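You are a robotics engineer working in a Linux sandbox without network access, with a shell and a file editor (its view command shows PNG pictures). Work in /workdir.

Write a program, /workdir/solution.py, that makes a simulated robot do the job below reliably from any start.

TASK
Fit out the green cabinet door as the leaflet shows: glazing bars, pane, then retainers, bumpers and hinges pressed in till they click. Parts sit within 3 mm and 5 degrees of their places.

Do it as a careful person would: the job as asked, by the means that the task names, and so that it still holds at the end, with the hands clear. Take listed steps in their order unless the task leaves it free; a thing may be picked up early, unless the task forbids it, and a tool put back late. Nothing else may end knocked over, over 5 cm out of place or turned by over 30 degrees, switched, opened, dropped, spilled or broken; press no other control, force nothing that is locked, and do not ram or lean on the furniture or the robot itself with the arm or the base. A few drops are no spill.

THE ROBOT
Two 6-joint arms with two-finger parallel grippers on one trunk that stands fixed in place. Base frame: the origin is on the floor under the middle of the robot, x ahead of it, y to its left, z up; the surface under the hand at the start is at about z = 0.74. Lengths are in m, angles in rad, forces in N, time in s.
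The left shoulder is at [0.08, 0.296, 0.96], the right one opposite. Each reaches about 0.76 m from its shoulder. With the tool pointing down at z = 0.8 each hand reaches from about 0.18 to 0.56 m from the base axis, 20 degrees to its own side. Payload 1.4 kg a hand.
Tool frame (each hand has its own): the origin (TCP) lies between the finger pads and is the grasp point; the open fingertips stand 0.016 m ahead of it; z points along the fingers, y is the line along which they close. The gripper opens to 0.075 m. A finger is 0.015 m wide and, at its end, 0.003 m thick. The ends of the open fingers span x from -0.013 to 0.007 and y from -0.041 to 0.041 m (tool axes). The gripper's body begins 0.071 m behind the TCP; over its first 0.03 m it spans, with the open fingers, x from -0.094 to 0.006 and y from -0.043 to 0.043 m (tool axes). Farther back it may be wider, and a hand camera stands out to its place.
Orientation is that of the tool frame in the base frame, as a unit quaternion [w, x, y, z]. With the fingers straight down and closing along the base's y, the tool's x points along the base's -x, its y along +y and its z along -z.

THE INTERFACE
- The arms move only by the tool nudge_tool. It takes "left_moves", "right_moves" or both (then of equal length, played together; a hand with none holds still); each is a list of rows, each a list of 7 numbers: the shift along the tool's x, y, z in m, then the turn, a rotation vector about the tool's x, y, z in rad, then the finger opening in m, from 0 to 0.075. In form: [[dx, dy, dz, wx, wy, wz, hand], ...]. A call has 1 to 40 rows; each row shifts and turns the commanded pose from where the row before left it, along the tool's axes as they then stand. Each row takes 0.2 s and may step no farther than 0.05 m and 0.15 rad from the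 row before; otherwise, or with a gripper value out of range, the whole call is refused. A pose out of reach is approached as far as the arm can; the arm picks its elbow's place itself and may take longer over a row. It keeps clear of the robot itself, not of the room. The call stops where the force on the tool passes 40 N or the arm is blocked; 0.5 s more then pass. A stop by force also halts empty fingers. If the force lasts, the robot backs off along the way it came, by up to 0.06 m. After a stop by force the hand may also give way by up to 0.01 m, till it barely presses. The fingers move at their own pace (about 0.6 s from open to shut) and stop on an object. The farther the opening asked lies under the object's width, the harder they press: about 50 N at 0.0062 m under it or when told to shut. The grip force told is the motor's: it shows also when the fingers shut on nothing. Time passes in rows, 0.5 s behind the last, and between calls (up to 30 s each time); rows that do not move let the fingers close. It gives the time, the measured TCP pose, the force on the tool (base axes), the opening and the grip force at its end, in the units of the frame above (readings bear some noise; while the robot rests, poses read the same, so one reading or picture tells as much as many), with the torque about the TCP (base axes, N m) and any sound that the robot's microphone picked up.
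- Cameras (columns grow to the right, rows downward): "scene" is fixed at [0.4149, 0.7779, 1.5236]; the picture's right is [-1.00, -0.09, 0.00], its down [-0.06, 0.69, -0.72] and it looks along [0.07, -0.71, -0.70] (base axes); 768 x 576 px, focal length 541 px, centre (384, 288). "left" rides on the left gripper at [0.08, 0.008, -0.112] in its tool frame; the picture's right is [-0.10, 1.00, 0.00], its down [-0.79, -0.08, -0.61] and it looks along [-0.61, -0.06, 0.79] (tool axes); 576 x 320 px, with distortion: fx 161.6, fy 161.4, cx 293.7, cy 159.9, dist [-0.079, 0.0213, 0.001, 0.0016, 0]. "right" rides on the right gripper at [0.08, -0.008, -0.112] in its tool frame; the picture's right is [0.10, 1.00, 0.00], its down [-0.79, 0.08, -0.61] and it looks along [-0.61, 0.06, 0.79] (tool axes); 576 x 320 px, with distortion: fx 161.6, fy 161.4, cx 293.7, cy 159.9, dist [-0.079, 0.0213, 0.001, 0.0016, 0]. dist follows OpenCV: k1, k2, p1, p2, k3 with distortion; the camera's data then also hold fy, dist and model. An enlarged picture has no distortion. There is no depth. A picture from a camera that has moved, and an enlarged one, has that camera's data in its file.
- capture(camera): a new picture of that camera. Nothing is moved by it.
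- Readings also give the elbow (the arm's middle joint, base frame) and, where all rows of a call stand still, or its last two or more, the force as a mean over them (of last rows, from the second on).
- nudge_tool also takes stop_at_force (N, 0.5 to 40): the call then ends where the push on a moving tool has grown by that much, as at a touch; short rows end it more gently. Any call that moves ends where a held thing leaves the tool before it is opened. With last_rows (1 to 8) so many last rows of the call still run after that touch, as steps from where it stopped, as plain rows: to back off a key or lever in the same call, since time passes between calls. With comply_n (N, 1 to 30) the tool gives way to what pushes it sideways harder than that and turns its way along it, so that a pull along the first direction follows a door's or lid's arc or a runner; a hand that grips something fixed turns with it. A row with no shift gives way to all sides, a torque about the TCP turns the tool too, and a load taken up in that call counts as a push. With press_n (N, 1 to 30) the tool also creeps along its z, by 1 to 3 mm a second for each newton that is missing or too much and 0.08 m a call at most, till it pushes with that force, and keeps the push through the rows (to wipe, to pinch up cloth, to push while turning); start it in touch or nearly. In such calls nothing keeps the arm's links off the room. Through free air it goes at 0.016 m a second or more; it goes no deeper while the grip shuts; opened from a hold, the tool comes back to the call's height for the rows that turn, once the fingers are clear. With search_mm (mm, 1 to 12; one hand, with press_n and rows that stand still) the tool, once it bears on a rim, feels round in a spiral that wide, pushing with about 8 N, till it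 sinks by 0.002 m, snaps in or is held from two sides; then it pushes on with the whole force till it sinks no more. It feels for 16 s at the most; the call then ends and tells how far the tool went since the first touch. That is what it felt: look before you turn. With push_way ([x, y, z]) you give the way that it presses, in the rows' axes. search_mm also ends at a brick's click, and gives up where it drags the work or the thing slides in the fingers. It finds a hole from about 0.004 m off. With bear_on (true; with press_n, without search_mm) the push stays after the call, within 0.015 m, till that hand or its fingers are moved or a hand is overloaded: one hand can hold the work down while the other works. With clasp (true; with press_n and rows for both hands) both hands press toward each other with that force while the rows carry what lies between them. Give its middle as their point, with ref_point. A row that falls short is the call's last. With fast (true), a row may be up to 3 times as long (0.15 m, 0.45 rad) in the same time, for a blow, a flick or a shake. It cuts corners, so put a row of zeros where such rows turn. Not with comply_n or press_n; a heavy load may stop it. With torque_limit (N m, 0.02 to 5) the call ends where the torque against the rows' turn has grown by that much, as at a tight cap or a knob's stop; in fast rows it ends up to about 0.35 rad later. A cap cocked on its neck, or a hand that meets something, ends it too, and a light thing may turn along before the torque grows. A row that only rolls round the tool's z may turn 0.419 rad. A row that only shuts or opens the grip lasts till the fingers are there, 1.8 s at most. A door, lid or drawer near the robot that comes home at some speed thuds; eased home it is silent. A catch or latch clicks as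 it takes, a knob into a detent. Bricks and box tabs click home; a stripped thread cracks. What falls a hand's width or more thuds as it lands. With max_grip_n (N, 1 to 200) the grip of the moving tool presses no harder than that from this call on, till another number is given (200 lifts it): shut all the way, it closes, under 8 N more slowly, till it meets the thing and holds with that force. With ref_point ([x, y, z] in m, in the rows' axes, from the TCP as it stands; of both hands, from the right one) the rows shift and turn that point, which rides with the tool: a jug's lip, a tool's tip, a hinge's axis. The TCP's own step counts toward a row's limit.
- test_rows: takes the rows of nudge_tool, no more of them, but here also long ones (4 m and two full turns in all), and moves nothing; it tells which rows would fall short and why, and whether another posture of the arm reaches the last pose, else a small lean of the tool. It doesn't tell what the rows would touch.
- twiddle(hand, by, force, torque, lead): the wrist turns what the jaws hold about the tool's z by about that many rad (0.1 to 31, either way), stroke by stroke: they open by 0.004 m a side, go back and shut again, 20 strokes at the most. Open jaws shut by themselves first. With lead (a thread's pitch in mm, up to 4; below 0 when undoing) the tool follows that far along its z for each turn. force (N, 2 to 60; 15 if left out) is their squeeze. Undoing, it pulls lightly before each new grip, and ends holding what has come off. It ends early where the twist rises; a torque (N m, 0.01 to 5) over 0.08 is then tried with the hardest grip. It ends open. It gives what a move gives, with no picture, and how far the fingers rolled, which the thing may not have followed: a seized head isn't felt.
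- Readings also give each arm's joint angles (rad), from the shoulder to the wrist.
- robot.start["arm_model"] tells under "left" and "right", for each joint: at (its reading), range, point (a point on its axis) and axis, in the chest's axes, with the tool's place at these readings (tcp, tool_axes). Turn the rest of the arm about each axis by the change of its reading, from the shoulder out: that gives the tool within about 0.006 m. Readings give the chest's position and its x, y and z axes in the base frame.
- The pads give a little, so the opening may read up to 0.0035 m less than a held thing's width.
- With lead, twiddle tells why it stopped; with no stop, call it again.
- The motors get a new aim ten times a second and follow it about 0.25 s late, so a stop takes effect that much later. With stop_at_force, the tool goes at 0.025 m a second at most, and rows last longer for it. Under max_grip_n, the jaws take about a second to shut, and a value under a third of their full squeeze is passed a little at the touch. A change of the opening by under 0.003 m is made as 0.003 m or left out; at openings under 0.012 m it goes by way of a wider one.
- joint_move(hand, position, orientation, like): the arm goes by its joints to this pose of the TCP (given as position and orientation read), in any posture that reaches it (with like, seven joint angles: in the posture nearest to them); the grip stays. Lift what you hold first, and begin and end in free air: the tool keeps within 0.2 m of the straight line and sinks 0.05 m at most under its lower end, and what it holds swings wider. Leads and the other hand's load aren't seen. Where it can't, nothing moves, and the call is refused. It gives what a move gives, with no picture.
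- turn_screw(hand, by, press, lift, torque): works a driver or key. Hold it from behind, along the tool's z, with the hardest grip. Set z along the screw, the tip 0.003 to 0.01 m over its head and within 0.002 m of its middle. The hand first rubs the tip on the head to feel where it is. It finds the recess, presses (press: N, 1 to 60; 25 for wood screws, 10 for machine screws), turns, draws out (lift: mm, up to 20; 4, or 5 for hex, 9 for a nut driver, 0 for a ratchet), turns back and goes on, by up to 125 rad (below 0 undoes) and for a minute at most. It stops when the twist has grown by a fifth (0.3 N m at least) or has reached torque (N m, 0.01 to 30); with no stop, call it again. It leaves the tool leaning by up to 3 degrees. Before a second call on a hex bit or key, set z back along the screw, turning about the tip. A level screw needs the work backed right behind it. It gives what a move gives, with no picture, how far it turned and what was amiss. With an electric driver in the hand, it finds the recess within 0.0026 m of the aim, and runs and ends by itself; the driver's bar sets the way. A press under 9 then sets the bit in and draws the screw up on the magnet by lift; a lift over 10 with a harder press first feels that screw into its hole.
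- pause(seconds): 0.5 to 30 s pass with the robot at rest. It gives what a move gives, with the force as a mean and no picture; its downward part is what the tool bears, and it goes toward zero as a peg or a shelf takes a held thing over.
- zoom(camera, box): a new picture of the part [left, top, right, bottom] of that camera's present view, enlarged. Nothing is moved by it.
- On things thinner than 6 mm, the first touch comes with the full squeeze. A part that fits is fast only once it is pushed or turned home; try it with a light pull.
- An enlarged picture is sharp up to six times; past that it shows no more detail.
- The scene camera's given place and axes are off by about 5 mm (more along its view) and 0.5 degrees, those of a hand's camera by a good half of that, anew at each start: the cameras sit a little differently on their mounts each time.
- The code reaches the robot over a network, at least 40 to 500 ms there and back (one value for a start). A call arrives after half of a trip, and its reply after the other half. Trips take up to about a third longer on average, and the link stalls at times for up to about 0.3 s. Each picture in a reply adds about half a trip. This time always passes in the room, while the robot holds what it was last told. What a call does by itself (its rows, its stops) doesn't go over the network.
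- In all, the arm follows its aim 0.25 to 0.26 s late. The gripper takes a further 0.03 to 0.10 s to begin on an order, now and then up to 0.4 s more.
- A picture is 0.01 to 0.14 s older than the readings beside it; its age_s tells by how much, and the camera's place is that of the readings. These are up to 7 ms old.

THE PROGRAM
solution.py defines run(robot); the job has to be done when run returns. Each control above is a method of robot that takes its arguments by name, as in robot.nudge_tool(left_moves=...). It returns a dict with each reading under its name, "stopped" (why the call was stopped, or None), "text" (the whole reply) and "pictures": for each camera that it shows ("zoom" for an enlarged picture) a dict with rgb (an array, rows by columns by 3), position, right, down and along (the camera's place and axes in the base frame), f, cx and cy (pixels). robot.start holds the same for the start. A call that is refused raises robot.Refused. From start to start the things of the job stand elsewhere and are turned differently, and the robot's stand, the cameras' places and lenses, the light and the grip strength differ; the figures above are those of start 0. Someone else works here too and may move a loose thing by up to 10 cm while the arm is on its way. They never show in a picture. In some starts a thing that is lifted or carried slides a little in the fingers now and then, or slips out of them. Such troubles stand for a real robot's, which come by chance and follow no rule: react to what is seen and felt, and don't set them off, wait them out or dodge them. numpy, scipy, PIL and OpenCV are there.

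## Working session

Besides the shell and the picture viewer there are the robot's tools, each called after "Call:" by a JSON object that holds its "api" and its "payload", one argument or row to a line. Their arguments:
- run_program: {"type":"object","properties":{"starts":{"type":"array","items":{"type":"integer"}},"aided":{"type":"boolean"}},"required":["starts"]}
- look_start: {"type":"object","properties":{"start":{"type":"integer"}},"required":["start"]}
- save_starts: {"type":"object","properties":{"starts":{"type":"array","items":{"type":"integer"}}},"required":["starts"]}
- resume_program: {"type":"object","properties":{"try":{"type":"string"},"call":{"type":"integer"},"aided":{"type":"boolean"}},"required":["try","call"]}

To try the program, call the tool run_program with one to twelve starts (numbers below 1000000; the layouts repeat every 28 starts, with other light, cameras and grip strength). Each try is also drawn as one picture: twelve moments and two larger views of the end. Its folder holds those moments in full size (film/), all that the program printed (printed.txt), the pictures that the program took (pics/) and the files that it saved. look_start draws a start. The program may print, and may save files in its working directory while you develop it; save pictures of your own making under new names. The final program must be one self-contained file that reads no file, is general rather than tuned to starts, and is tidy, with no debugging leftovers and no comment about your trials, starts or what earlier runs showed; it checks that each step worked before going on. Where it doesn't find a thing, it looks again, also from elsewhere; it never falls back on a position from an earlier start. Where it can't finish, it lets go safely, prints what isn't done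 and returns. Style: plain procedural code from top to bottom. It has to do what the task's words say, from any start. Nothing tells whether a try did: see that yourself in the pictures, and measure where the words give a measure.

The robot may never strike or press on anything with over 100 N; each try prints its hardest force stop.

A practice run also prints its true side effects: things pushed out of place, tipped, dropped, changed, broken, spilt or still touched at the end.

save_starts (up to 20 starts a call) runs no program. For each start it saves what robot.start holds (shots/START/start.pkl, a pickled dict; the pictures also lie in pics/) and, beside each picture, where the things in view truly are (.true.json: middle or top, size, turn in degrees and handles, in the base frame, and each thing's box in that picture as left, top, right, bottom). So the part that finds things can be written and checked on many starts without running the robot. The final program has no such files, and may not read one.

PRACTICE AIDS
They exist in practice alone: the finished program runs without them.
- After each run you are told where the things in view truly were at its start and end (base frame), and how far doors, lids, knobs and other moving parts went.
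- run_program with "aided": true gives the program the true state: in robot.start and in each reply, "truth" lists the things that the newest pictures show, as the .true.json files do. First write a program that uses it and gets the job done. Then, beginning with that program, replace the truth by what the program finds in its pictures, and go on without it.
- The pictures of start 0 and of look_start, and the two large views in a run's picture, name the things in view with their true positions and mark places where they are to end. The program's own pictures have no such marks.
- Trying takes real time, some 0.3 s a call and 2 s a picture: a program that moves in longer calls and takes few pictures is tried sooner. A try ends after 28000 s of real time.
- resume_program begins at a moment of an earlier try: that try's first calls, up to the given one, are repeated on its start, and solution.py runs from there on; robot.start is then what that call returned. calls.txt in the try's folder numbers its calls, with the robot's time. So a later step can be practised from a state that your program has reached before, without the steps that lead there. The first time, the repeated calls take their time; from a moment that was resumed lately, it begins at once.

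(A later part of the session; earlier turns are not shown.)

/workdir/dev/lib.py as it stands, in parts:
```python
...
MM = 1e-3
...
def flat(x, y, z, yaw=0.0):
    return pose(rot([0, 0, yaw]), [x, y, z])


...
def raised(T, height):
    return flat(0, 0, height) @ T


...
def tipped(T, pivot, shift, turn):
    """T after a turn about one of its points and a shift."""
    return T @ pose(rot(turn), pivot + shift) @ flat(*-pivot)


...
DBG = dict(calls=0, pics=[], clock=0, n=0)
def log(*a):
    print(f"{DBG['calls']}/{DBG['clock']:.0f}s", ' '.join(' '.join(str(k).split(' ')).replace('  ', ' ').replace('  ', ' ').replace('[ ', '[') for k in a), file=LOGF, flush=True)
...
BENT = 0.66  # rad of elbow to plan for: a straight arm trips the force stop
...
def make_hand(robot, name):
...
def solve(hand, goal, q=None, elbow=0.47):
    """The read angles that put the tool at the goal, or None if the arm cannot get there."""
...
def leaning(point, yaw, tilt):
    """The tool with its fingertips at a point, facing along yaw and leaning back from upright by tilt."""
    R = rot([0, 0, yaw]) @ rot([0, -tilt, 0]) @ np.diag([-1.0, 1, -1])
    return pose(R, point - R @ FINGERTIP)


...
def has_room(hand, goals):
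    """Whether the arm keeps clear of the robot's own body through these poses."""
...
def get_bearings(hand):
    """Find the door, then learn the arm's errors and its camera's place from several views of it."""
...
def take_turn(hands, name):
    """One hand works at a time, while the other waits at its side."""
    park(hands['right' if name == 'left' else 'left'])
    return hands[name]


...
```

```bash
cd /workdir && cat src/f_pick.py
```

```text
# ---------------------------------------------------------------- finding and picking up

def part_kind(name, shape, colour, level, rest, yaws, proof, grip, leeway, width, opening, wobble, slides):
    """level: the height of its coloured face; rest: the height at which it waits; proof: the share of its edges that
    must show; grip: where the fingertips go, give or take the leeway; wobble: by how much it may roll, pitch and yaw
    as it is gripped; slides: how it may sink and pitch in the fingers later on."""
    return dict(name=name, shape=shape, colour=colour, level=level * MM, rest=rest * MM, yaws=np.radians(yaws),
                proof=proof, grip=np.array(grip) * MM, leeway=np.array(leeway) * MM, width=width * MM,
                opening=opening * MM, wobble=np.array(wobble) * 1e-3, slides=np.array(slides) * [MM, 1],
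                corners=np.vstack([solid['corners'] for solid in shape]), leans=(29, 18, 8))


BAR_SLIDES = [(drop, pitch) for drop in (0, 5) for pitch in (0, 0.12, 0.25)]
KINDS = {kind['name']: kind for kind in (
    part_kind('long bar', LONG_BAR, GREEN, level=12, rest=0, yaws=range(0, 180, 3), proof=0.56, grip=(-70, 0, 2),
              leeway=(5, 2.5, 2.5), width=14, opening=23, wobble=(8, 6, 8), slides=BAR_SLIDES),
    part_kind('short bar', SHORT_BAR, GREEN, level=12, rest=0, yaws=range(0, 180, 4), proof=0.45, grip=(-30, 0, 2),
              leeway=(5, 2.5, 2.5), width=14, opening=23, wobble=(8, 6, 8), slides=BAR_SLIDES),
    part_kind('pane', PANE, BLUE, level=4, rest=0, yaws=range(0, 180, 10), proof=0.8, grip=(0, 0, 9),
              leeway=(4, 2.5, 3.5), width=3, opening=24, wobble=(8, 6, 8), slides=[(d, 0) for d in range(0, 24, 4)]),
    part_kind('retainer', RETAINER, WHITE, level=20, rest=6, yaws=[0], proof=0.3, grip=(-2.3, 0, 14),
              leeway=(3.3, 2.5, 2.5), width=14, opening=21, wobble=(80, 30, 0.1), slides=[(0, 0), (4, 0)]),
    part_kind('bumper', BUMPER, GREY, level=24, rest=6, yaws=[0], proof=0.3, grip=(-2.3, 0, 13.5),
              leeway=(3.3, 2.5, 2.5), width=16, opening=24, wobble=(60, 30, 0.1), slides=[(0, 0), (4, 0)]),
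    part_kind('hinge', HINGE, METAL, level=13.5, rest=0, yaws=range(0, 360, 12), proof=0.3, grip=(4, 0, 36),
              leeway=(4, 2.5, 6), width=18, opening=30, wobble=(10, 10, 10), slides=[(d, 0) for d in range(0, 48, 6)]),
    part_kind('toppled hinge', TOPPLED_HINGE, WHITE, level=27, rest=0, yaws=range(-100, 70, 8), proof=0.3,
              grip=(16, 0, 19), leeway=(4, 3, 4), width=65, opening=75, wobble=(10, 10, 10), slides=[(0, 0)]))}
CARRY = 0.1   # how high a part is lifted
CLEAR = 0.16  # the height of the fingertips at which an empty hand may travel
SURVEY_VIEWS = ((0.38, 0.3, 0.97, 0, 8), (0.48, 0.3, 0.97, 0, 18), (0.52, 0.38, 0.97, 10, 22), (0.3, 0.26, 0.97, 0, 0),
                (0.44, 0.16, 0.98, -20, 15), (0.3, 0.02, 0.96, -20, 6))


def surroundings(hand, fitted):
    """The gripper, the door and the parts fitted to it, as the camera sees them."""
    T = inv(camera(hand))
    return own_bodies(hand) + [(DOOR, T)] + [(shape, T @ place) for shape, place in fitted]


def over_door(place):
    return abs(place[0, 3]) < 0.13 and abs(place[1, 3]) < 0.18


def facing(hand, kind, place):
    """The same place of a part, with its x as near to the arm's own direction as its symmetry allows."""
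    yaw, out = yaw_of(place), outward(hand, place[:3, 3])
    if len(kind['yaws']) == 1:
        yaw = out
    elif kind['colour'] in (GREEN, BLUE) and np.cos(yaw - out) < 0:
        yaw += np.pi
    return flat(*place[:3, 3], yaw)


def sight_part(hand, kind, guess, pictures, fitted, reaches, steps=()):
    """The fit of a resting part near the guess, with its pose in the door's frame."""
    eye = camera(hand)
    spread = [0.008, 0.008, 0.002, 0.005, 0.005, 0.1 if len(kind['yaws']) > 1 else 1e-4]
    riders = [(BLOCK_TOP, np.eye(4))] if kind['rest'] and not over_door(guess) else []
    others = surroundings(hand, fitted)
    fit = match(pictures, kind['shape'], inv(eye) @ guess, spread, others, reaches, riders)
    if fit['weakest'] < kind['proof'] + 0.1:
        fit = search(pictures, kind['shape'], fit, inv(eye) @ guess, spread, others, reaches, steps, riders)
    log('  part', round(fit['share'], 2), fit['count'], (eye @ fit['pose'])[:3, 3] * 1e3, between(guess, eye @ fit['pose']) * 1e3, round(fit['weakest'], 2))  #D
    return dict(fit, pose=eye @ fit['pose'])


def survey(hand, kind, fitted, floor):
    """The fits of all loose parts of this kind that the camera sees on the table, or on the door if floor is raised."""
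    height, width = hand['lens']['rgb'].shape[:2]
    picture = snap(hand, [width / 4, 0, 3 * width / 4, height / 2])
    found = []
    for place, score in candidates(picture, camera(hand), kind['shape'], kind['colour'], floor + kind['level'],
                                   kind['yaws'], own_bodies(hand), 0.002, 6):
        loose = all(np.linalg.norm((place - other)[:2, 3]) > 0.025 for _, other in fitted)
        log('  cand', kind['name'], place[:2, 3] * 1e3, round(np.degrees(yaw_of(place))), round(score, 2)) if 'top' in kind['name'] or floor else None  #D
        if score > 0.5 and loose and over_door(place) == (floor > 0):
            fit = sight_part(hand, kind, raised(place, floor + kind['rest']), [picture], fitted, (8, 5, 3, 2))
            if (score > 0.7 or score + fit['weakest'] > 1.38) and fit['share'] > 0.65 and fit['count'] >= 10:
                found.append(fit)
    return found


def find(hand, kind, fitted, floor=0.0):
    """The place of the clearest loose bar or the nearest loose fitting (after mishaps, of another), or None."""
    for view in SURVEY_VIEWS:
        goal = from_base(hand, *view)
        if solve(hand, goal) is None:
            continue
        travel(hand, goal)
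        found = survey(hand, kind, fitted, floor)
        if kind['colour'] == GREEN:
            found.sort(key=lambda fit: -fit['weakest'])
        else:
            found.sort(key=lambda fit: np.linalg.norm(fit['pose'][:2, 3] - foot_of(hand)))
        if found:
            return facing(hand, kind, found[hand['mishaps'] // 2 % len(found)]['pose'])
    return None


def turns_of(hand, kind, place, fitted):
    """By how many quarter turns a bar that is in view lies rolled, as told by where its laps show."""
    pictures = [close_up(hand, apply(place, kind['corners'] * [0.5, 1, 1]), 4)]
    fits = [sight_part(hand, dict(kind, shape=rolled(kind['shape'], k)), place, pictures, fitted, (5, 3, 2))
            for k in range(4)]
    merits = [fit['count'] * (2 - 1 / max(fit['share'], 0.1)) for fit in fits]
    log('TURNS', kind['name'], np.array(merits), pictures[0]['n'], true_part(kind['name'], place[:3, 3])); pickle.dump((kind['name'], place, fitted), open('my/%04d.turn' % pictures[0]['n'], 'wb'))  #D
    return int(np.argmax(merits))


def grasp_of(kind, place, tilt):
    return place @ leaning(kind['grip'], 0, tilt)


def choose_tilt(hand, kind, places, least):
    """The least lean of the tool with which the arm reaches the part at all these places, or None."""
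    for tilt in np.radians(range(least, 70)):
        grasps = [raised(grasp_of(kind, place, tilt), height) for place in places for height in (0, CARRY)]
        if min((grasp @ hand['mount'])[2, 3] for grasp in grasps) < 0.02:
            break
        if all(solve(hand, grasp, hand['at'], BENT) is not None for grasp in grasps):
            return tilt
    return None


def choose_grasp(hand, kind, place, target, leans):
    """A grip that serves at both places, or None. Near the robot's body the gripper has no room:
    it then takes a round part from the side, and a bar farther out."""
    place = facing(hand, kind, place)
    ways = [(kind, place)]
    if len(kind['yaws']) == 1:
        ways += [(kind, place @ flat(0, 0, 0, hand['side'] * turn)) for turn in (0.25, 0.5, 0.75, 1)]
    elif kind['colour'] == GREEN:
        ways += [(dict(kind, grip=kind['grip'] + [0.05, 0, 0]), place)]
    for least in leans:
        for kind, place in ways:
            tilt = choose_tilt(hand, kind, [place, target], least)
            approach = [place @ flat(-0.015, 0, height) for height in (CARRY, -0.01)]
            if tilt is not None and has_room(hand, [grasp_of(kind, spot, tilt) for spot in approach]):
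                return kind, place, tilt
    return None


def sight_held(hand, pictures, fitted):
    """Correct the hand's idea of how the part sits in its fingers. A large change needs strong evidence."""
    held = hand['held']
    others = surroundings(dict(hand, held=None), fitted)
    kind, guess = held['kind'], inv(hand['mount']) @ held['grasped']
    shape = [solid for solid in kind['shape'] if solid['look'] != GLASS]
    pivot, wobble = kind['grip'] + 0.005 * UP, kind['wobble']
    tight = spread_about(pivot, [0.001, 0.0007, 0.0005, *wobble])
    fit = slid = match(pictures, shape, guess, tight, others, (10, 6, 3, 2))
    if fit['share'] < 0.85:
        loose = spread_about(pivot, [0.003, 0.001, 0.003, *wobble + [0, 0.05 * (kind['colour'] != BLUE), 0]])
        starts = [tipped(guess, pivot, -drop * UP, [0, pitch, 0]) for drop, pitch in kind['slides']]
        slid = best_of(match(pictures, shape, start, loose, others, (20, 12, 8, 5, 3, 2)) for start in starts)
    log('  held', round(fit['share'], 2), fit['count'], between(guess, fit['pose']) * 1e3, 'slid', round(slid['share'], 2), slid['count'], between(guess, slid['pose']) * 1e3)  #D
    needed = max(fit['share'] + 0.1, np.clip(2 * fit['share'], 0.4, 0.85))
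    if slid['share'] > needed and slid['count'] > 1.1 * fit['count'] + 5:
        log('SLID', kind['name'], between(guess, slid['pose']) * 1e3)  #D
        held['pose'] = held['grasped'] = hand['mount'] @ slid['pose']
        if kind['colour'] == GREEN and between(guess, slid['pose'])[2] < -0.003:
            raise Trouble('the %s has slid too far in the fingers' % kind['name'])
    elif fit['share'] > 0.4:
        held['pose'] = hand['mount'] @ fit['pose']


def held_pose(hand):
    return tool(hand) @ hand['held']['pose']


def holding_at(hand, place):
    """The tool's pose that puts the held part at this place."""
    return place @ inv(hand['held']['pose'])


def check_hold(hand):
    kind = hand['held']['kind']
    if not 0.7 * kind['width'] - 0.001 < hand['width'] < kind['width'] + 0.002:
        hand['held'] = None
        raise Trouble('the %s is not in the fingers' % kind['name'])


def carry(hand, target):
    """Take the held part over a place. The wide pane goes by a spot nearer the robot, to have room to turn."""
    source = hand['held']['source']
    if hand['held']['kind']['name'] == 'pane' and source[0, 3] > -0.03:
        travel(hand, holding_at(hand, flat(-0.04, source[1, 3], CARRY, yaw_of(source))))
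    goal = drawn_in(hand, holding_at(hand, raised(target, CARRY)))
    if held_pose(hand)[:3, 2] @ target[:3, 2] < 0.9:
        glide(hand, goal, 0.02)
    else:
        travel(hand, goal)
    check_hold(hand)


def look_again(hand, kind, place, tilt, height, fitted):
    """Hover over a resting part and tell its place anew."""
    hover(hand, raised(grasp_of(kind, place, tilt), height))
    if over_door(place):
        sight_door(hand, fitted, [whole_view(hand)])
    pictures = [close_up(hand, apply(place, kind['corners']), 12)]
    steps = np.diag([0.008, 0.005, 0.004, 0, 0, 0])[[2, 0, 1]] * (0.5 if height < 0.02 else 1)
    fit = sight_part(hand, kind, place, pictures, fitted, (20, 12, 8, 5, 3)[height < 0.02:], steps)
    if fit['weakest'] < kind['proof']:
        raise Trouble('the %s is no longer where it was' % kind['name'])
    return flat(*fit['pose'][:3, 3], yaw_of(fit['pose']))


def take_hold(hand, kind, place, target, fitted):
    """Close in on a resting part, looking twice on the way, and grip it."""
    choice = choose_grasp(hand, kind, place, target, kind['leans'])
    if choice is None:
        raise Trouble('the %s is out of reach' % kind['name'])
    kind, place, tilt = choice
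    log('PICK', hand['name'], kind['name'], place[:3, 3] * 1e3, 'yaw', round(np.degrees(yaw_of(place))), 'tilt', round(np.degrees(tilt)))  #D
    if hand['grip'] != kind['opening']:
        set_grip(hand, kind['opening'])
    travel(hand, raised(grasp_of(kind, place, tilt), CARRY))
    place = look_again(hand, kind, place, tilt, 0.055 if kind['name'] == 'hinge' else 0.035, fitted)
    allowance = np.zeros(3)
    for height, ease in ((0.007, 1), (0.012, 1), (0.012, 1.15), (0.012, 1.4)):
        place = look_again(hand, kind, place, tilt, height, fitted)
        come_down(hand, grasp_of(kind, place @ flat(*allowance), tilt), FINGERTIP, 0.006, 0.0005)
        miss = apply(inv(place) @ tool(hand), FINGERTIP) - kind['grip']
        log('  grasp miss', miss * 1e3)  #D
        if (np.abs(miss) < ease * kind['leeway']).all():
            break
        allowance = np.clip(allowance - 0.5 * miss, -0.003, 0.003)
    else:
        raise Trouble('the fingers would not settle round the %s' % kind['name'])
    local = inv(tool(hand)) @ place
    set_grip(hand, 0.0)
    log('  width', hand['width'], hand['reply'][hand['name'] + '_grip_force'], local[:3, 3] * 1e3)  #D
    pitch = np.arctan2(local[0, 2], local[2, 2])
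    local = pose(rot([0, pitch, 0]), local[:3, 3] * [1, 0, 1])
    hand['held'] = dict(kind=kind, pose=local, grasped=local, source=place, allowance=np.array([-0.0007, 0]))
    check_hold(hand)
    return grasp_of(kind, place, tilt)


def pick(hand, kind, place, target, fitted):
    """Lift a part from its place, in a grip with which it can be set on the target."""
    grasp = take_hold(hand, kind, place, target, fitted)
    glide(hand, raised(grasp, 0.03))
    glide(hand, raised(grasp, CARRY), 0.02)
    check_hold(hand)
    corners = apply(held_pose(hand), kind['corners'])
    sight_held(hand, [close_up(hand, np.r_[corners, corners - 0.6 * kind['slides'][-1, 0] * UP], 12)], fitted)
    log('  up', apply(held_pose(hand), centre_of(kind)) * 1e3, round(np.degrees(lean_of(held_pose(hand)))), 'truth', true_part(kind['name'], held_pose(hand)[:3, 3]))  #D
    if held_pose(hand)[2, 3] < CARRY - 0.01:
        rise(hand, CARRY - held_pose(hand)[2, 3])
```

```bash
cd /workdir && cat src/g_fit.py src/h_run.py; cat dev/e23.py
```

```text
# ---------------------------------------------------------------- fitting

def misfit(hand, target, points):
    """How far these points of the held part are from their places, along the target's axes."""
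    return apply(inv(target) @ held_pose(hand), points) - points


def look_over(hand, target, fitted):
    """Correct the hand's pose by the door, and the held part's pose by what shows of it."""
    check_hold(hand)
    corners = hand['held']['kind']['corners']
    near = np.clip(corners, [-1, -0.035, 0], [0.03, 0.035, 1])
    points = np.r_[apply(held_pose(hand), near), apply(raised(target, 0.012), near)]
    pictures = [whole_view(hand), close_up(hand, points, 6)]
    sight_door(hand, fitted, pictures)
    sight_held(hand, pictures[1:], fitted)
    log('  at', between(target, held_pose(hand)) * 1e3, 'truth', true_part(hand['held']['kind']['name'], held_pose(hand)[:3, 3]), 'est', apply(held_pose(hand), centre_of(hand['held']['kind'])) * 1e3, round(np.degrees(lean_of(held_pose(hand)))))  #D


def watch(hand, target, points, fitted):
    """The misfit of these points by a new picture."""
    sight_door(hand, fitted, [whole_view(hand)], (0.002, 0.008), (5, 3, 2))
    return misfit(hand, target, points)


def push(hand, target, point, force):
    """The load with which a point of the held part pushes with a force, along the target's axes."""
    return load_for(hand, apply(hand['held']['pose'], point), target[:3, :3] @ force)


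def lean(hand, place, load):
    """Ease the held part toward a place against what it touches."""
    q = reach(hand, holding_at(hand, place))
    aim = q + load + (DEAD_BAND + BACKLASH) * np.clip((q - links(hand)) / 0.002, -1, 1)
    if not play(hand, np.linspace(hand['aim'], aim, 7)[1:]):
        raise Trouble('the %s arm was stopped' % hand['name'])
    check_hold(hand)


def land(hand, place, point, fitted, target, above=0.016):
    """Hover over a place, look, and set this point of the held part down on it."""
    hover(hand, holding_at(hand, raised(place, above)))
    look_over(hand, target, fitted)
    come_down(hand, holding_at(hand, place), apply(hand['held']['pose'], point), above - 0.004, 0.004)


def work_in(hand, target, fitted, point, depth, weight, spots, stance):
    """Rub a point of the held part to and fro under a light weight, from spot to spot, till it has sunk to the depth.

    stance gives the part's place and any further load for the point's height and the number of the rub.
    """
    free = np.abs(spots).max(0) > 0
    spots, spot, way, grade, gentle, level = list(np.array(spots) * MM), None, np.zeros(2), 0, 0.75, np.inf
    for rub in range(20):
        off = watch(hand, target, point, fitted)
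        log('  work', grade * way, off * 1e3, true_part(hand['held']['kind']['name'], held_pose(hand)[:3, 3]))  #D
        aside = np.linalg.norm(off[:2] * free)
        if hand['clicked'] or off[2] < depth or aside > 0.01:
            return hand['clicked'] or aside < 0.004
        ahead = 0 if spot is None else way @ (spot - off[:2])
        if off[2] < level - 0.0015:
            grade = 0
        elif ahead > 0 and grade < 1.9:
            grade = max(grade + 0.25, gentle)
        elif spots:
            spot = -MM * unit(off[:2] * free) if spot is None else spots.pop(0)
            gentle *= 0.6 if ahead < -0.002 else 1
            way, grade = unit((spot - off[:2]) * free), gentle
        else:
            break
        level = off[2]
        place, load = stance(max(level - 0.002, 0), rub if grade else 0)
        lean(hand, place, load + push(hand, target, point, weight * np.r_[grade * way, -1 + 0.6 * max(grade - 1, 0)]))
    return False


def seat_bar(hand, target, fitted):
    """Near end first: slide it into its notch and draw it against the rebate, then swing the far end into its own."""
    kind = hand['held']['kind']
    far, middle = np.array([kind['corners'][:, 0].max(), 0, 0]), np.zeros(3)
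    near, spots, on_top = -far, [(0, 2), (0, -2.5), (0, 4), (0, -4)], kind['name'] == 'short bar'

    def lying(x, near_height, far_height):
        return tipped(target, near, [x, 0, near_height], [0, (near_height - far_height) / (2 * far[0]), 0])

    def near_down(height, rub):
        return lying(-0.001, height, 0.026), push(hand, target, near, [-0.8, 0, 0])

    def far_down(height, rub):
        if on_top and height < 0.0115:
            return lying(0, 0.012 - height, height), push(hand, target, near, [3 * (-1) ** rub * (rub > 0), 0, -1.3])
        return lying(0, 0, height), push(hand, target, near, [-0.7, 0, -2.2])

    land(hand, lying(0.0028, 0.012, 0.026), near, fitted, target)
    if not work_in(hand, target, fitted, near, 0.003, 2.2, spots, near_down):
        return False
    for draw in (2, 3.5, 5):
        if misfit(hand, target, near)[0] > 0.0018:
            lean(hand, lying(0, 0, 0.026), push(hand, target, near, [-draw, 0, -1]))
            watch(hand, target, near, fitted)
            log('  draw', misfit(hand, target, near) * 1e3)  #D
    if misfit(hand, target, near)[0] > 0.004:
        return False
    if not work_in(hand, target, fitted, far, 0.0085 if on_top else 0.003, 0.1 / far[0], spots, far_down):
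        return False
    if on_top:
        # The bar now lies level on the long one: shake it in its play till their laps meet.
        for x, y in ((0, 0), (3, 3), (-3, -3), (3, -3), (-3, 3), (4.5, 4.5), (-4.5, -4.5), (4.5, -4.5), (-4.5, 4.5)):
            if misfit(hand, target, middle)[2] > 0.003:
                lean(hand, raised(target, 0.002), push(hand, target, middle, [x, y, -2.2]))
                watch(hand, target, middle, fitted)
                log('  shake', x, y, *misfit(hand, target, np.array([near, far])) * 1e3, true_part('bar', target[:3, 3]))  #D
    else:
        # The short bars come down tipped, which shifts their laps outward: leave this bar on the far side of its play.
        lean(hand, target, push(hand, target, kind['grip'], -UP) + push(hand, target, middle, [0, 2.5, 0]))
    lean(hand, target, push(hand, target, kind['grip'], -3 * UP))
    off = watch(hand, target, np.array([near, far, kind['grip']]), fitted)
    log('  seated', *off * 1e3, true_part('bar', target[:3, 3]))  #D
    return off[:2, 2].max() < 0.004 and off[2, 2] < 0.0026


def seat_pane(hand, target, fitted):
    """One corner first: draw it into the rebate's corner, then lower the rest."""
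    corners = np.array([[-129, 79, 0], [-129, -79, 0], [129, 79, 0], [129, -79, 0]]) * MM
    inward, tip = np.array([-1, 1, 0]), np.array([-0.04, -0.025, 0])
    land(hand, tipped(target, corners[0], -0.004 * inward, tip), corners[0], fitted, target, 0.025)
    log('  landed', *misfit(hand, target, corners) * 1e3)  #D
    for force in (0.9, 1.7, 2.4):
        load = push(hand, target, corners[0], force * inward - 1.1 * UP)
        lean(hand, tipped(target, corners[0], 0.001 * inward, tip), load)
        log('  drawn', *misfit(hand, target, corners) * 1e3)  #D
    for turn in (0, 0.015, -0.015, 0):
        load = push(hand, target, corners[0], (2 if turn else 1) * inward) + push(hand, target, np.zeros(3), -2.6 * UP)
        lean(hand, tipped(target, corners[0], 0.001 * inward, [0, 0, turn]), load)
        log('  level', *misfit(hand, target, corners) * 1e3)  #D
    lean(hand, target, push(hand, target, np.zeros(3), -2.6 * UP))
    off = watch(hand, target, corners, fitted)
    log('  seen', *off * 1e3, true_part('pane', target[:3, 3]))  #D
    return off[:, 2].max() < 0.0035


def seat_peg(hand, target, fitted):
    """Lower a retainer, bumper or hinge into its hole, as far as it goes freely."""
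    foot, rim = np.zeros(3), TOP * MM - target[2, 3]
    spots = [(2.5, 0), (-2.5, 0), (0, 2), (0, -2), (4.5, 0), (-4.5, 0)]

    def upright(height, rub):
        return target @ flat(0, 0, height, 0.025 * np.sin(rub * np.pi / 2)), 0

    held = hand['held']
    land(hand, target @ flat(*held['allowance'], rim), foot, fitted, target, 0.012)
    held['allowance'] = np.clip(held['allowance'] - 0.5 * misfit(hand, target, foot)[:2], -0.003, 0.003)
    return work_in(hand, target, fitted, foot, rim / 2, 2, spots, upright)


def pulse(hand, q, point):
    """From the angles q, press a point of the tool down in short pulses of growing force until something clicks."""
    load = load_for(hand, point, -UP)
    per_newton = gap(chain(hand, q)[0], chain(hand, q + load)[0])
    step = min(0.042 / np.linalg.norm(per_newton[:3]), 0.13 / np.linalg.norm(per_newton[3:]))
    for force in (16, 23, 30, 37, 44, 51):
        if hand['clicked']:
            return
        # A soft arm that bears hard for long counts as blocked, so the harder pulses are the quicker ones.
        fast = force > 25
        ramp = np.linspace(1, force, int(force / step / (3 if fast else 1)) + 2)
        if not play(hand, [q + load * f for f in np.r_[ramp, ramp[::-1]]], fast):
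            reset_aim(hand, q)
        log('  press', round(force), len(ramp), gap(tool_at(hand, q), tool(hand)) * 1e3, hand['width'], true_part(DBG.get('part', 'x'), tool(hand)[:3, 3]))  #D
        if hand['held']:
            check_hold(hand)


def press_home(hand, target, fitted):
    """Press the held part into its hole."""
    off = watch(hand, target, np.zeros(3), fitted)
    point = apply(hand['held']['pose'], hand['held']['kind']['grip'][2] * UP)
    pulse(hand, reach(hand, raised(tool(hand), -off[2])), point)


def press_top(hand, kind, target, fitted):
    """Press on top of a part that stands in its hole, with the tips of the shut fingers."""
    head = kind['corners'][kind['corners'][:, 2] == kind['corners'][:, 2].max()]
    kind = dict(kind, grip=head.mean(0) + [-0.0015, 0, 0.0025])
    target = facing(hand, kind, target)
    tilt = choose_tilt(hand, kind, [target], 29)
    if tilt is None:
        raise Trouble('the %s is out of reach' % kind['name'])
    goal = grasp_of(kind, target, tilt)
    set_grip(hand, 0.0)
    travel(hand, raised(goal, CARRY))
    for _ in range(4):
        hover(hand, raised(goal, 0.012))
        sight_door(hand, fitted, [whole_view(hand)])
        come_down(hand, goal, FINGERTIP, 0.008, 0.004)
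        sight_door(hand, fitted, [whole_view(hand)], (0.002, 0.008), (5, 3, 2))
        miss = apply(inv(target) @ tool(hand), FINGERTIP) - kind['grip']
        log('  top', kind['name'], round(np.degrees(tilt)), miss * 1e3); close_up(hand, apply(target, head), 12)  #D
        if np.linalg.norm(miss[:2]) < 0.0025:
            pulse(hand, links(hand), FINGERTIP)
            break
    rise(hand, 0.035)


def let_go(hand):
    """Take the load off, open the fingers and rise clear."""
    opening = hand['held']['kind']['opening'] if hand['held'] else max(hand['grip'], 0.03)
    play(hand, [hand['q']])
    hand['held'] = None
    set_grip(hand, opening)
    if abs(tool(hand)[2, 1]) > 0.5:
        # One finger of a rolled hand lies under the part, and has to be drawn out lengthwise.
        glide(hand, tool(hand) @ flat(0, 0, -0.025), 0.004)
    rise(hand, 0.035)


def put_back(hand):
    """Return the held part to where it was taken from."""
    source = hand['held']['source']
    rise(hand, max(CARRY - held_pose(hand)[2, 3], 0.01))
    carry(hand, source)
    hover(hand, holding_at(hand, raised(source, 0.02)))
    come_down(hand, holding_at(hand, source), FINGERTIP, 0.014, 0.002)
    let_go(hand)


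def shows_in_place(hand, kind, target, fitted):
    pictures = [whole_view(hand), close_up(hand, apply(target, kind['corners']), 12)]
    sight_door(hand, fitted + [(kind['shape'], target)], pictures)
    spread = [0.001, 0.001, 0.0005, 0.003, 0.003, 0.01 if len(kind['yaws']) > 1 else 1e-4]
    fit = match(pictures[1:], kind['shape'], inv(camera(hand)) @ target, spread, surroundings(hand, fitted), (5, 3, 2))
    off = between(target, camera(hand) @ fit['pose'])
    log('INSPECT', kind['name'], round(fit['share'], 2), round(fit['weakest'], 2), fit['count'], off * 1e3, true_part(kind['name'], target[:3, 3]))  #D
    return fit['share'] > 0.45 and np.linalg.norm(off[:3]) < 0.003


# ---------------------------------------------------------------- the job

STAGE = flat(-0.105, 0.07, TOP * MM)  # a spot on the door's near rail that both hands reach
ASIDE = flat(-0.185, 0, 0, -np.pi / 2)  # a spot on the table before the door, where a bar can be gripped anew
NEAR = flat(-0.165, 0.305, 0, -np.pi / 2)  # a spot so near the left arm that its fingers can point backward there


def take_turn(hands, name):
    """One hand works at a time, while the other waits at its side."""
    park(hands['right' if name == 'left' else 'left'])
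    return hands[name]


def set_down(hand, kind, place, spot, fitted):
    """Move a part to a spot from which it can be taken on."""
    pick(hand, kind, place, spot, fitted)
    carry(hand, spot)
    land(hand, spot, np.zeros(3), fitted, spot, 0.012)
    lean(hand, spot, push(hand, np.eye(4), kind['grip'], -UP))
    log('  set', between(spot, held_pose(hand)) * 1e3, hand['reply'][hand['name'] + '_wrist_force']); whole_view(hand)  #D
    let_go(hand)
    whole_view(hand); log('STAGED', spot[:3, 3] * 1e3, true_part(kind['name'], spot[:3, 3]))  #D
    return spot


def roll_over(hand, kind, place, turns, fitted):
    """Roll a bar on by a quarter turn: hold it by its upper half and set it on its edge, past the tipping point."""
    kind = dict(kind, shape=rolled(kind['shape'], turns), grip=np.array([-18, 0, 6.5]) * MM, leans=(15, 8))
    set_down(hand, kind, place, tipped(ASIDE, np.array([0, -0.007, 0]), 0, [np.radians(58), 0, 0]), fitted)


def stand_up(hand, place, fitted):
    """Bring a toppled hinge near by its flange, then take its arm with the fingers pointing backward and swing it up."""
    kind = KINDS['toppled hinge']
    set_down(hand, kind, place, NEAR, fitted)
    kind = dict(kind, grip=np.array([55, 0, 11]) * MM, leeway=np.array([5, 4, 3]) * MM, width=0.018, opening=0.034,
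                leans=(-30, -25))
    set_down(hand, kind, NEAR, STAGE @ inv(TOPPLED), fitted)
    return STAGE


def fetch(hand, kind, target, fitted):
    """Find a loose part, and see that it rests the right way up where the hand can take it to the target."""
    place = find(hand, kind, fitted)
    if kind['colour'] == GREEN:
        for _ in range(6):
            turns = 0 if place is None else turns_of(hand, kind, place, fitted)
            if turns == 0:
                break
            roll_over(hand, kind, place, turns, fitted)
            place = find(hand, kind, fitted)
        else:
            raise Trouble('the %s does not lie the right way up' % kind['name'])
        if place is not None and choose_grasp(hand, kind, place, target, kind['leans'][:1]) is None:
            place = set_down(hand, kind, place, ASIDE, fitted)
    if kind['name'] == 'hinge':
        for name, floor in (('toppled hinge', 0), ('hinge', TOP * MM), ('toppled hinge', TOP * MM)):
            if place is None:
                place = find(hand, KINDS[name], fitted, floor)
                if place is not None and name == 'toppled hinge':
                    place = stand_up(hand, place, fitted)
    if place is None:
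        raise Trouble('no %s was found' % kind['name'])
    return place


def stand_clear(hands):
    """Empty the hands and bring them up to a safe height. A part that is not yet fast goes back where it was."""
    for hand in hands.values():
        if hand['held'] and not hand['clicked']:
            put_back(hand)
        elif hand['grip'] == 0:
            let_go(hand)
        height = apply(tool(hand), FINGERTIP)[2]
        if height < CLEAR - 0.015:
            rise(hand, CLEAR - height)


def put_in(hand, kind, place, target, fitted):
    """Take a part from its place and set it in the door, pressing home those that click."""
    seat = {GREEN: seat_bar, BLUE: seat_pane}.get(kind['colour'], seat_peg)
    target = facing(hand, kind, target)
    if place is None:
        place = fetch(hand, kind, target, fitted)
    pick(hand, kind, place, target, fitted)
    carry(hand, target)
    checkpoint('carried%d' % len(fitted), *DBG['hands'].values(), target, fitted)  #D
    for _ in range(8 if seat is seat_peg else 4):
        if seat(hand, target, fitted) or hand['clicked']:
            break
        log('AGAIN')  #D
    else:
        raise Trouble('the %s would not go in' % kind['name'])
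    if seat is seat_peg:
        press_home(hand, target, fitted)
    let_go(hand)
    if not shows_in_place(hand, kind, target, fitted) and not hand['clicked']:
        raise Trouble('the %s does not show in its place' % kind['name'])


def fit_part(hands, name, kind, target, fitted):
    """Put a part in and make it fast, trying again after a mishap. False if it is in but has not clicked."""
    for hand in hands.values():
        hand.update(clicked=False, mishaps=0)
    staged, placed, presses = None, False, 0
    DBG['part'] = kind['name']  #D
    for _ in range(10):
        try:
            stand_clear(hands)
            fast = any(hand['clicked'] for hand in hands.values()) or placed and kind['colour'] in (GREEN, BLUE)
            if fast or presses == 3:
                log('DONE', kind['name'], true_part(kind['name'], target[:3, 3]))  #D
                fitted.append((kind['shape'], target))
                checkpoint('done%d' % len(fitted), hands['left'], hands['right'], fitted)  #D
                return fast
            if placed:
                log('PRESS AGAIN')  #D
                presses += 1
                press_top(take_turn(hands, 'left' if target[1, 3] > 0.05 else 'right'), kind, target, fitted)
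            elif name == 'right' and kind['name'] == 'hinge' and staged is None:
                left = take_turn(hands, 'left')
                staged = set_down(left, kind, fetch(left, kind, STAGE, fitted), STAGE, fitted)
            else:
                put_in(take_turn(hands, name), kind, staged, target, fitted)
                placed = True
        except Trouble as trouble:
            log('TROUBLE', trouble, [true_part(kind['name'], np.array(t['centre']) - [0.535, -0.05, 0.74]) for t in DBG.get('truth', []) if kind['name'].split()[-1] in t['name']])  #D
            print('Trying again: %s.' % trouble)
            staged = None
            for hand in hands.values():
                hand['mishaps'] += 1
    raise Trouble('the %s could not be fitted' % kind['name'])


STEPS = ([('left', 'long bar', flat(0, 0, NOTCH * MM, -np.pi / 2))]
         + [('left', 'short bar', flat(0, y * MM, NOTCH * MM)) for y in SHORT_BARS]
         + [('right', 'pane', flat(0, 0, LEDGE * MM, np.pi / 2))]
         + [('left', 'retainer', flat(x * MM, y * MM, 0.012)) for x, y in RETAINER_HOLES]
         + [('left', 'bumper', flat(x * MM, y * MM, 0.0115)) for x, y in BUMPER_HOLES]
         + [(name, 'hinge', flat(x * MM, y * MM, 0.010)) for name, (x, y) in zip(('right', 'left'), CUPS)])


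def run(robot):
    hands = {name: make_hand(robot, name) for name in ('left', 'right')}
    DBG['hands'] = hands  #D
    fitted = []
    try:
        for name in ('right', 'left'):
            get_bearings(take_turn(hands, name))
        for name, part, target in STEPS:
            if not fit_part(hands, name, KINDS[part], target, fitted):
                print('Not done: a %s is in its hole but did not click.' % part)
        log('FINISHED')  #D
    except (Trouble, robot.Refused) as trouble:
        log('CRASH', __import__('traceback').format_exc()[-400:])  #D
        print('Stopped: %s. Not done: %s.' % (trouble, ', '.join(part for _, part, _ in STEPS[len(fitted):])))
    try:
        stand_clear(hands)
        for hand in hands.values():
            park(hand)
    except (Trouble, robot.Refused) as trouble:
        print('The hands are not parked: %s.' % trouble)

def run(robot):
    hands = DBG['hands'] = {name: make_hand(robot, name) for name in ('left', 'right')}
    fitted = []
    hand = take_turn(hands, 'left')
    get_bearings(hand)
    part = 'short bar' if int(abs(robot.start['left_position'][0]) * 1e4) % 2 else 'long bar'
    kind = KINDS[part]
    try:
        home = place = find(hand, kind, fitted)
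        for turns in range(4):
            turns_of(hand, kind, place, fitted)
            roll_over(hand, kind, place, turns, fitted)
            stand_clear(hands)
            travel(hand, from_base(hand, *SURVEY_VIEWS[-1]))
            found = survey(hand, kind, fitted, 0)
            place = facing(hand, kind, min(found, key=lambda f: np.linalg.norm((f['pose'] - ASIDE)[:2, 3]))['pose'])
            turns_of(hand, kind, place, fitted)
            set_down(hand, dict(kind, shape=rolled(kind['shape'], turns + 1)), place, home, fitted)
            stand_clear(hands)
            travel(hand, from_base(hand, *SURVEY_VIEWS[0]))
            found = survey(hand, kind, fitted, 0)
            place = facing(hand, kind, min(found, key=lambda f: np.linalg.norm((f['pose'] - home)[:2, 3]))['pose'])
    except Exception as t:
        log('CRASH', __import__('traceback').format_exc()[-400:])
```

```bash
cd /workdir && cat /tmp/feas.py; ls /tmp/*.py; tail -30 runs/042_start59/log.txt | cut -c1-220; cat dev/dbg.py | head -120
```

```text
import sys,glob,json,re,collections
sys.path.insert(0,'/workdir/dev')
from lib import *
hands=[pickle.load(open(f,'rb'))[1][0] for f in sorted(glob.glob('/workdir/runs/037_*/ck_done1.pkl'))]
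print(hands[0]['limits'].T*100)
def ok(T): return sum(solve(h,T,h['at'],BENT) is not None for h in hands[::2])
print('views', [sum(solve(h,from_base(h,*v),h['at']) is not None for h in hands) for v in SURVEY_VIEWS+((0.3,0.02,0.96,-20,8),)])
print('tilt -30 (of 6), yaw 0,-30,-60,-90')
for x,y in ((-.19,.05),(-.19,.12),(-.19,.2),(-.15,.25),(-.2,.25),(-.1,.26),(-.2,0)):
    print(x,y,[min(ok(leaning(np.array([x,y,z]),np.radians(a),np.radians(-30))) for z in (.01,.11)) for a in (0,-30,-60,-90)])
print('tilt 64 on stage',[min(ok(leaning(np.array([-.105,.07,z]),np.radians(a),np.radians(64))) for z in (.077,.177)) for a in (0,-20,-40)])
print('roll')
for x,y,a in ((-.185,0,-90),(-.185,.05,-90),(-.185,-.05,-90),(-.2,.05,-60),(-.2,.1,-45)):
    print(x,y,a,[[min(ok(flat(x,y,z,np.radians(a))@pose(rot([np.radians(r),0,0]),[0,0,0])@leaning(np.array([-.018,0,.006]),0,np.radians(tl))) for z in (0,.1)) for tl in (10,29)] for r in (0,57,-57)])
/tmp/a.py
/tmp/b.py
/tmp/c.py
/tmp/d.py
/tmp/ed1.py
/tmp/ed2.py
/tmp/feas.py
/tmp/p.py
/tmp/p1.py
/tmp/p2.py
/tmp/p3.py
/tmp/p4.py
/tmp/par.py
/tmp/wrap.py
27/39s  part 0.79 147 [-65.7 248.6 -0.6] [-0.3 -0.4 -0.6 -0.4 -0. -27.1] 0.55
27/39s  part 0.95 153 [-79.5 342.6 -0.1] [-0.1 -0.5 -0.1 -0. 0.4 26.4] 0.67
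27/39s  part 0.73 115 [-45.4 248.1 -0.6] [-6. -0.9 -0.6 -0.3 -0.1 -25.8] 0.05
27/39s  part 0.73 104 [-14.1 247.3 -0.3] [-0.6 -1.8 -0.3 -0.3 -0.2 -24.3] 0.18
27/39s  part 0.69 88 [3.2 246.7 -0.5] [7.4 0.9 -0.5 0.2 0.1 44.7] 0.07
27/39s  part 1.0 149 [-20.3 204. -0.4] [1.2 -1.1 -0.4 -0.5 -0. 2.3] 0.81
28/39s  part 0.96 274 [-19.7 202.8 -2.4] [0.5 -1.2 -2. -3.4 -0.1 2.9] 0.5
28/39s  part 0.63 177 [-22.4 205.6 3. ] [-2.2 1.6 3.4 3.4 0.4 3.1] 0.12
28/39s  part 0.85 244 [-18.6 202.8 -2.4] [1.7 -1.2 -2. -3.4 -0.1 2.5] 0.07
28/39s  part 0.58 157 [-21.2 205.6 2.8] [-0.9 1.6 3.2 3.1 0.4 2.7] 0.09
28/39s TURNS short bar [262. 73. 201. 41.] 28 -19 203 6 y-90 t0
29/39s PICK left short bar [-20.3 204. -0.4] yaw 0 tilt 15
34/48s  part 0.96 441 [-20.1 204. -0.1] [0.2 -0. 0.3 0.4 1.9 3.5] 0.57
36/50s  part 0.98 214 [-19.9 202.9 0.9] [0.2 -1.1 1.1 0.1 1.6 -3.9] 0.84
40/56s  grasp miss [0.3 0.8 -1. ]
41/58s  width 0.013 54.9 [-9.6 -0.8 25.5]
44/61s  held 0.95 210 [-1. -0.2 -0.3 -1.3 2.6 -0. ] slid 0.95 210 [-1. -0.2 -0.3 -1.3 2.6 -0. ]
44/61s  up [-23.4 203.3 102.6] 1 truth -23 204 100 y-90 t1
46/70s  !! None ["left hand out of reach, approached as far as the arm can: row 6 (row 6: the arm would meet the robot's body; short by 0.009 m and 0.0 rad)"]
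46/70s CRASH ^^^^^^^^^^^^^^^^^^^^^^^^^^^^^^^^^^^^^^^^^^^^^
 File "solution.py", line 504, in hover
 lack = glide(hand, goal) - links(hand)
   ~~~~~^^^^^^^^^^^^
 File "solution.py", line 496, in glide
 follow(hand, path[1:])
 ~~~~~~^^^^^^^^^^^^^^^^
 File "solution.py", line 457, in follow
 raise Trouble('the %s arm was stopped' % hand['name'])
<run_path>.Trouble: the left arm was stopped

import pickle, time, os
np.set_printoptions(precision=1, suppress=True, linewidth=220)
LOGF = open('log.txt' if os.path.exists('.link') else os.devnull, 'a')
DBG = dict(calls=0, pics=[], clock=0, n=0)
def log(*a):
    print(f"{DBG['calls']}/{DBG['clock']:.0f}s", ' '.join(' '.join(str(k).split(' ')).replace('  ', ' ').replace('  ', ' ').replace('[ ', '[') for k in a), file=LOGF, flush=True)
def note_reply(hand, reply):
    hand['reply'] = reply
    if 'truth' in reply: DBG['truth'] = reply['truth']
    if 'arm_model' in reply: return
    DBG['calls'] += 1; DBG['clock'] = reply['clock']
    extra = [l for l in reply['text'].split('\n') if not l.startswith(('left_', 'right_', 'chest', 'clock', 'left joints', 'right joints', 'stops so far', 'stopped in'))]
    if extra or reply['stopped']: log('  !!', reply['stopped'], extra)
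def note_picture(hand, picture, shot):
    DBG['calls'] += 1
    picture['dbg'] = {}; picture['n'] = DBG['calls']
    os.makedirs('my', exist_ok=True)
    pickle.dump(dict(raw=cv2.imencode('.png', shot['rgb'])[1], f=picture['f'], centre=picture['centre'], hand=dump_hand(hand)), open(f"my/{DBG['calls']:04d}.pkl", 'wb'))
    DBG['pics'].append(picture); flush_pics(8)
def dump_hand(hand):
    d = {k: v for k, v in hand.items() if k not in ('robot', 'reply')}
    d['lens'] = dict(d['lens'], rgb=np.broadcast_to(np.uint8(0), d['lens']['rgb'].shape[:2] + (0,)))
    return d
def draw(picture, k=1.5):
    im = cv2.resize(np.clip(picture['rgb'], 0, 255).astype(np.uint8)[..., ::-1], None, fx=k, fy=k, interpolation=cv2.INTER_CUBIC)
    for d in picture['dbg'].values():
        for u, v, ok in zip(*d):
            cv2.circle(im, tuple(np.round(((u + .5) * k - .5) * 8).astype(int)), 7, (0, 255, 0) if ok and np.linalg.norm(u - v) < 1.5 else (0, 0, 255), -1, cv2.LINE_AA, 3)
    return im
def flush_pics(keep=0):
    while len(DBG['pics']) > keep:
        p = DBG['pics'].pop(0); cv2.imwrite(f"my/{p['n']:04d}.jpg", draw(p), [cv2.IMWRITE_JPEG_QUALITY, 88])
def load_pic(path):
    d = pickle.load(open(path, 'rb'))
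    return dict(rgb=(cv2.imdecode(d['raw'], 1) * d['hand']['gain']).astype(np.float32), f=d['f'], centre=d['centre'], dbg={}), d['hand']


def checkpoint(tag, *state):
    pickle.dump((DBG['calls'], [dump_hand(s) if isinstance(s, dict) and 'robot' in s else s for s in state]), open(f'ck_{tag}.pkl', 'wb'))
    log('CHECKPOINT', tag, DBG['calls'])
def restore(robot, path):
    DBG['calls'], state = pickle.load(open(path, 'rb'))
    for s in state:
        if isinstance(s, dict) and 'mount' in s:
            s['robot'] = robot
            if s['held']: s['held']['kind'] = KINDS[s['held']['kind']['name']]; s['held'].setdefault('grasped', s['held']['pose'])
    return state
def true_part(name, near):
    things = [t for t in DBG.get('truth', []) if name.split()[-1] in t['name']]
    if not things: return None
    t = min(things, key=lambda t: np.linalg.norm(np.array(t['centre']) - [0.535, -0.05, 0.74] - near))
    return '%.0f %.0f %.0f y%.0f t%.0f' % (*(np.array(t['centre']) - [0.535, -0.05, 0.74]) * 1e3, t['yaw'], t['tilt'])
def find_checkpoint(robot, run):
    import glob
    best = None
    for f in glob.glob(f'/workdir/runs/{run:03d}_start*/ck_*.pkl'):
        for s in pickle.load(open(f, 'rb'))[1]:
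            if isinstance(s, dict) and 'mount' in s:
                d = np.abs(np.array(robot.start[s['name'] + '_joint angles'])[JOINTS] - s['q']).max()
                if best is None or d < best[0]: best = (d, f)
                break
    log('restore', best)
    return restore(robot, best[1])
def centre_of(kind):
    c = kind['corners']; return (c.min(0) + c.max(0)) / 2
def lean_of(T):
    return np.arccos(np.clip(T[2, 2], -1, 1))
```

```bash
cd /workdir && cat > dev/e24.py <<'EOF'
def run(robot):
    hands = DBG['hands'] = {name: make_hand(robot, name) for name in ('left', 'right')}
    hand = take_turn(hands, 'left')
    get_bearings(hand)
    for x in (-0.185, -0.165, -0.15):
        for y in (-0.06, 0, 0.06):
            out = []
            for tilt in (8, 15, 29):
                spot = tipped(flat(x, y, 0, -np.pi / 2), np.array([0, -0.007, 0]), 0, [np.radians(58), 0, 0])
                g = spot @ leaning(np.array([-18, 0, 6.5]) * MM, 0, np.radians(tilt))
                out.append((solve(hand, g, hand['at'], BENT) is not None, has_room(hand, [raised(g, 0.1), raised(g, -0.008), flat(-0.015, 0, -0.008) @ g])))
            log('SCAN', x, y, out)
EOF
python3 dev/build.py dev dev/e24.py && cat dev/build.py
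```

```text
1616 lines
import sys, glob, re
mode = sys.argv[1]
files = sorted(glob.glob('/workdir/src/*.py'))
parts = [open(f).read() for f in files]
if mode == 'final':
    text = ''.join(l for l in ''.join(parts).splitlines(True) if not l.rstrip().endswith('#D'))
    open('/workdir/solution.py', 'w').write(text.rstrip() + '\n')
else:
    text = parts[0] + open('/workdir/dev/dbg.py').read() + ''.join(parts[1:])
    open('/workdir/dev/lib.py', 'w').write(text)
    if mode != 'lib':
        text += ''.join(open(f).read() for f in sys.argv[2:])
        text += '''
_run = run
def run(robot):
    try:
        _run(robot)
    finally:
        flush_pics()
'''
        open('/workdir/solution.py', 'w').write(text)
compile(text, 'solution.py', 'exec')
print(len(text.splitlines()), 'lines')
```

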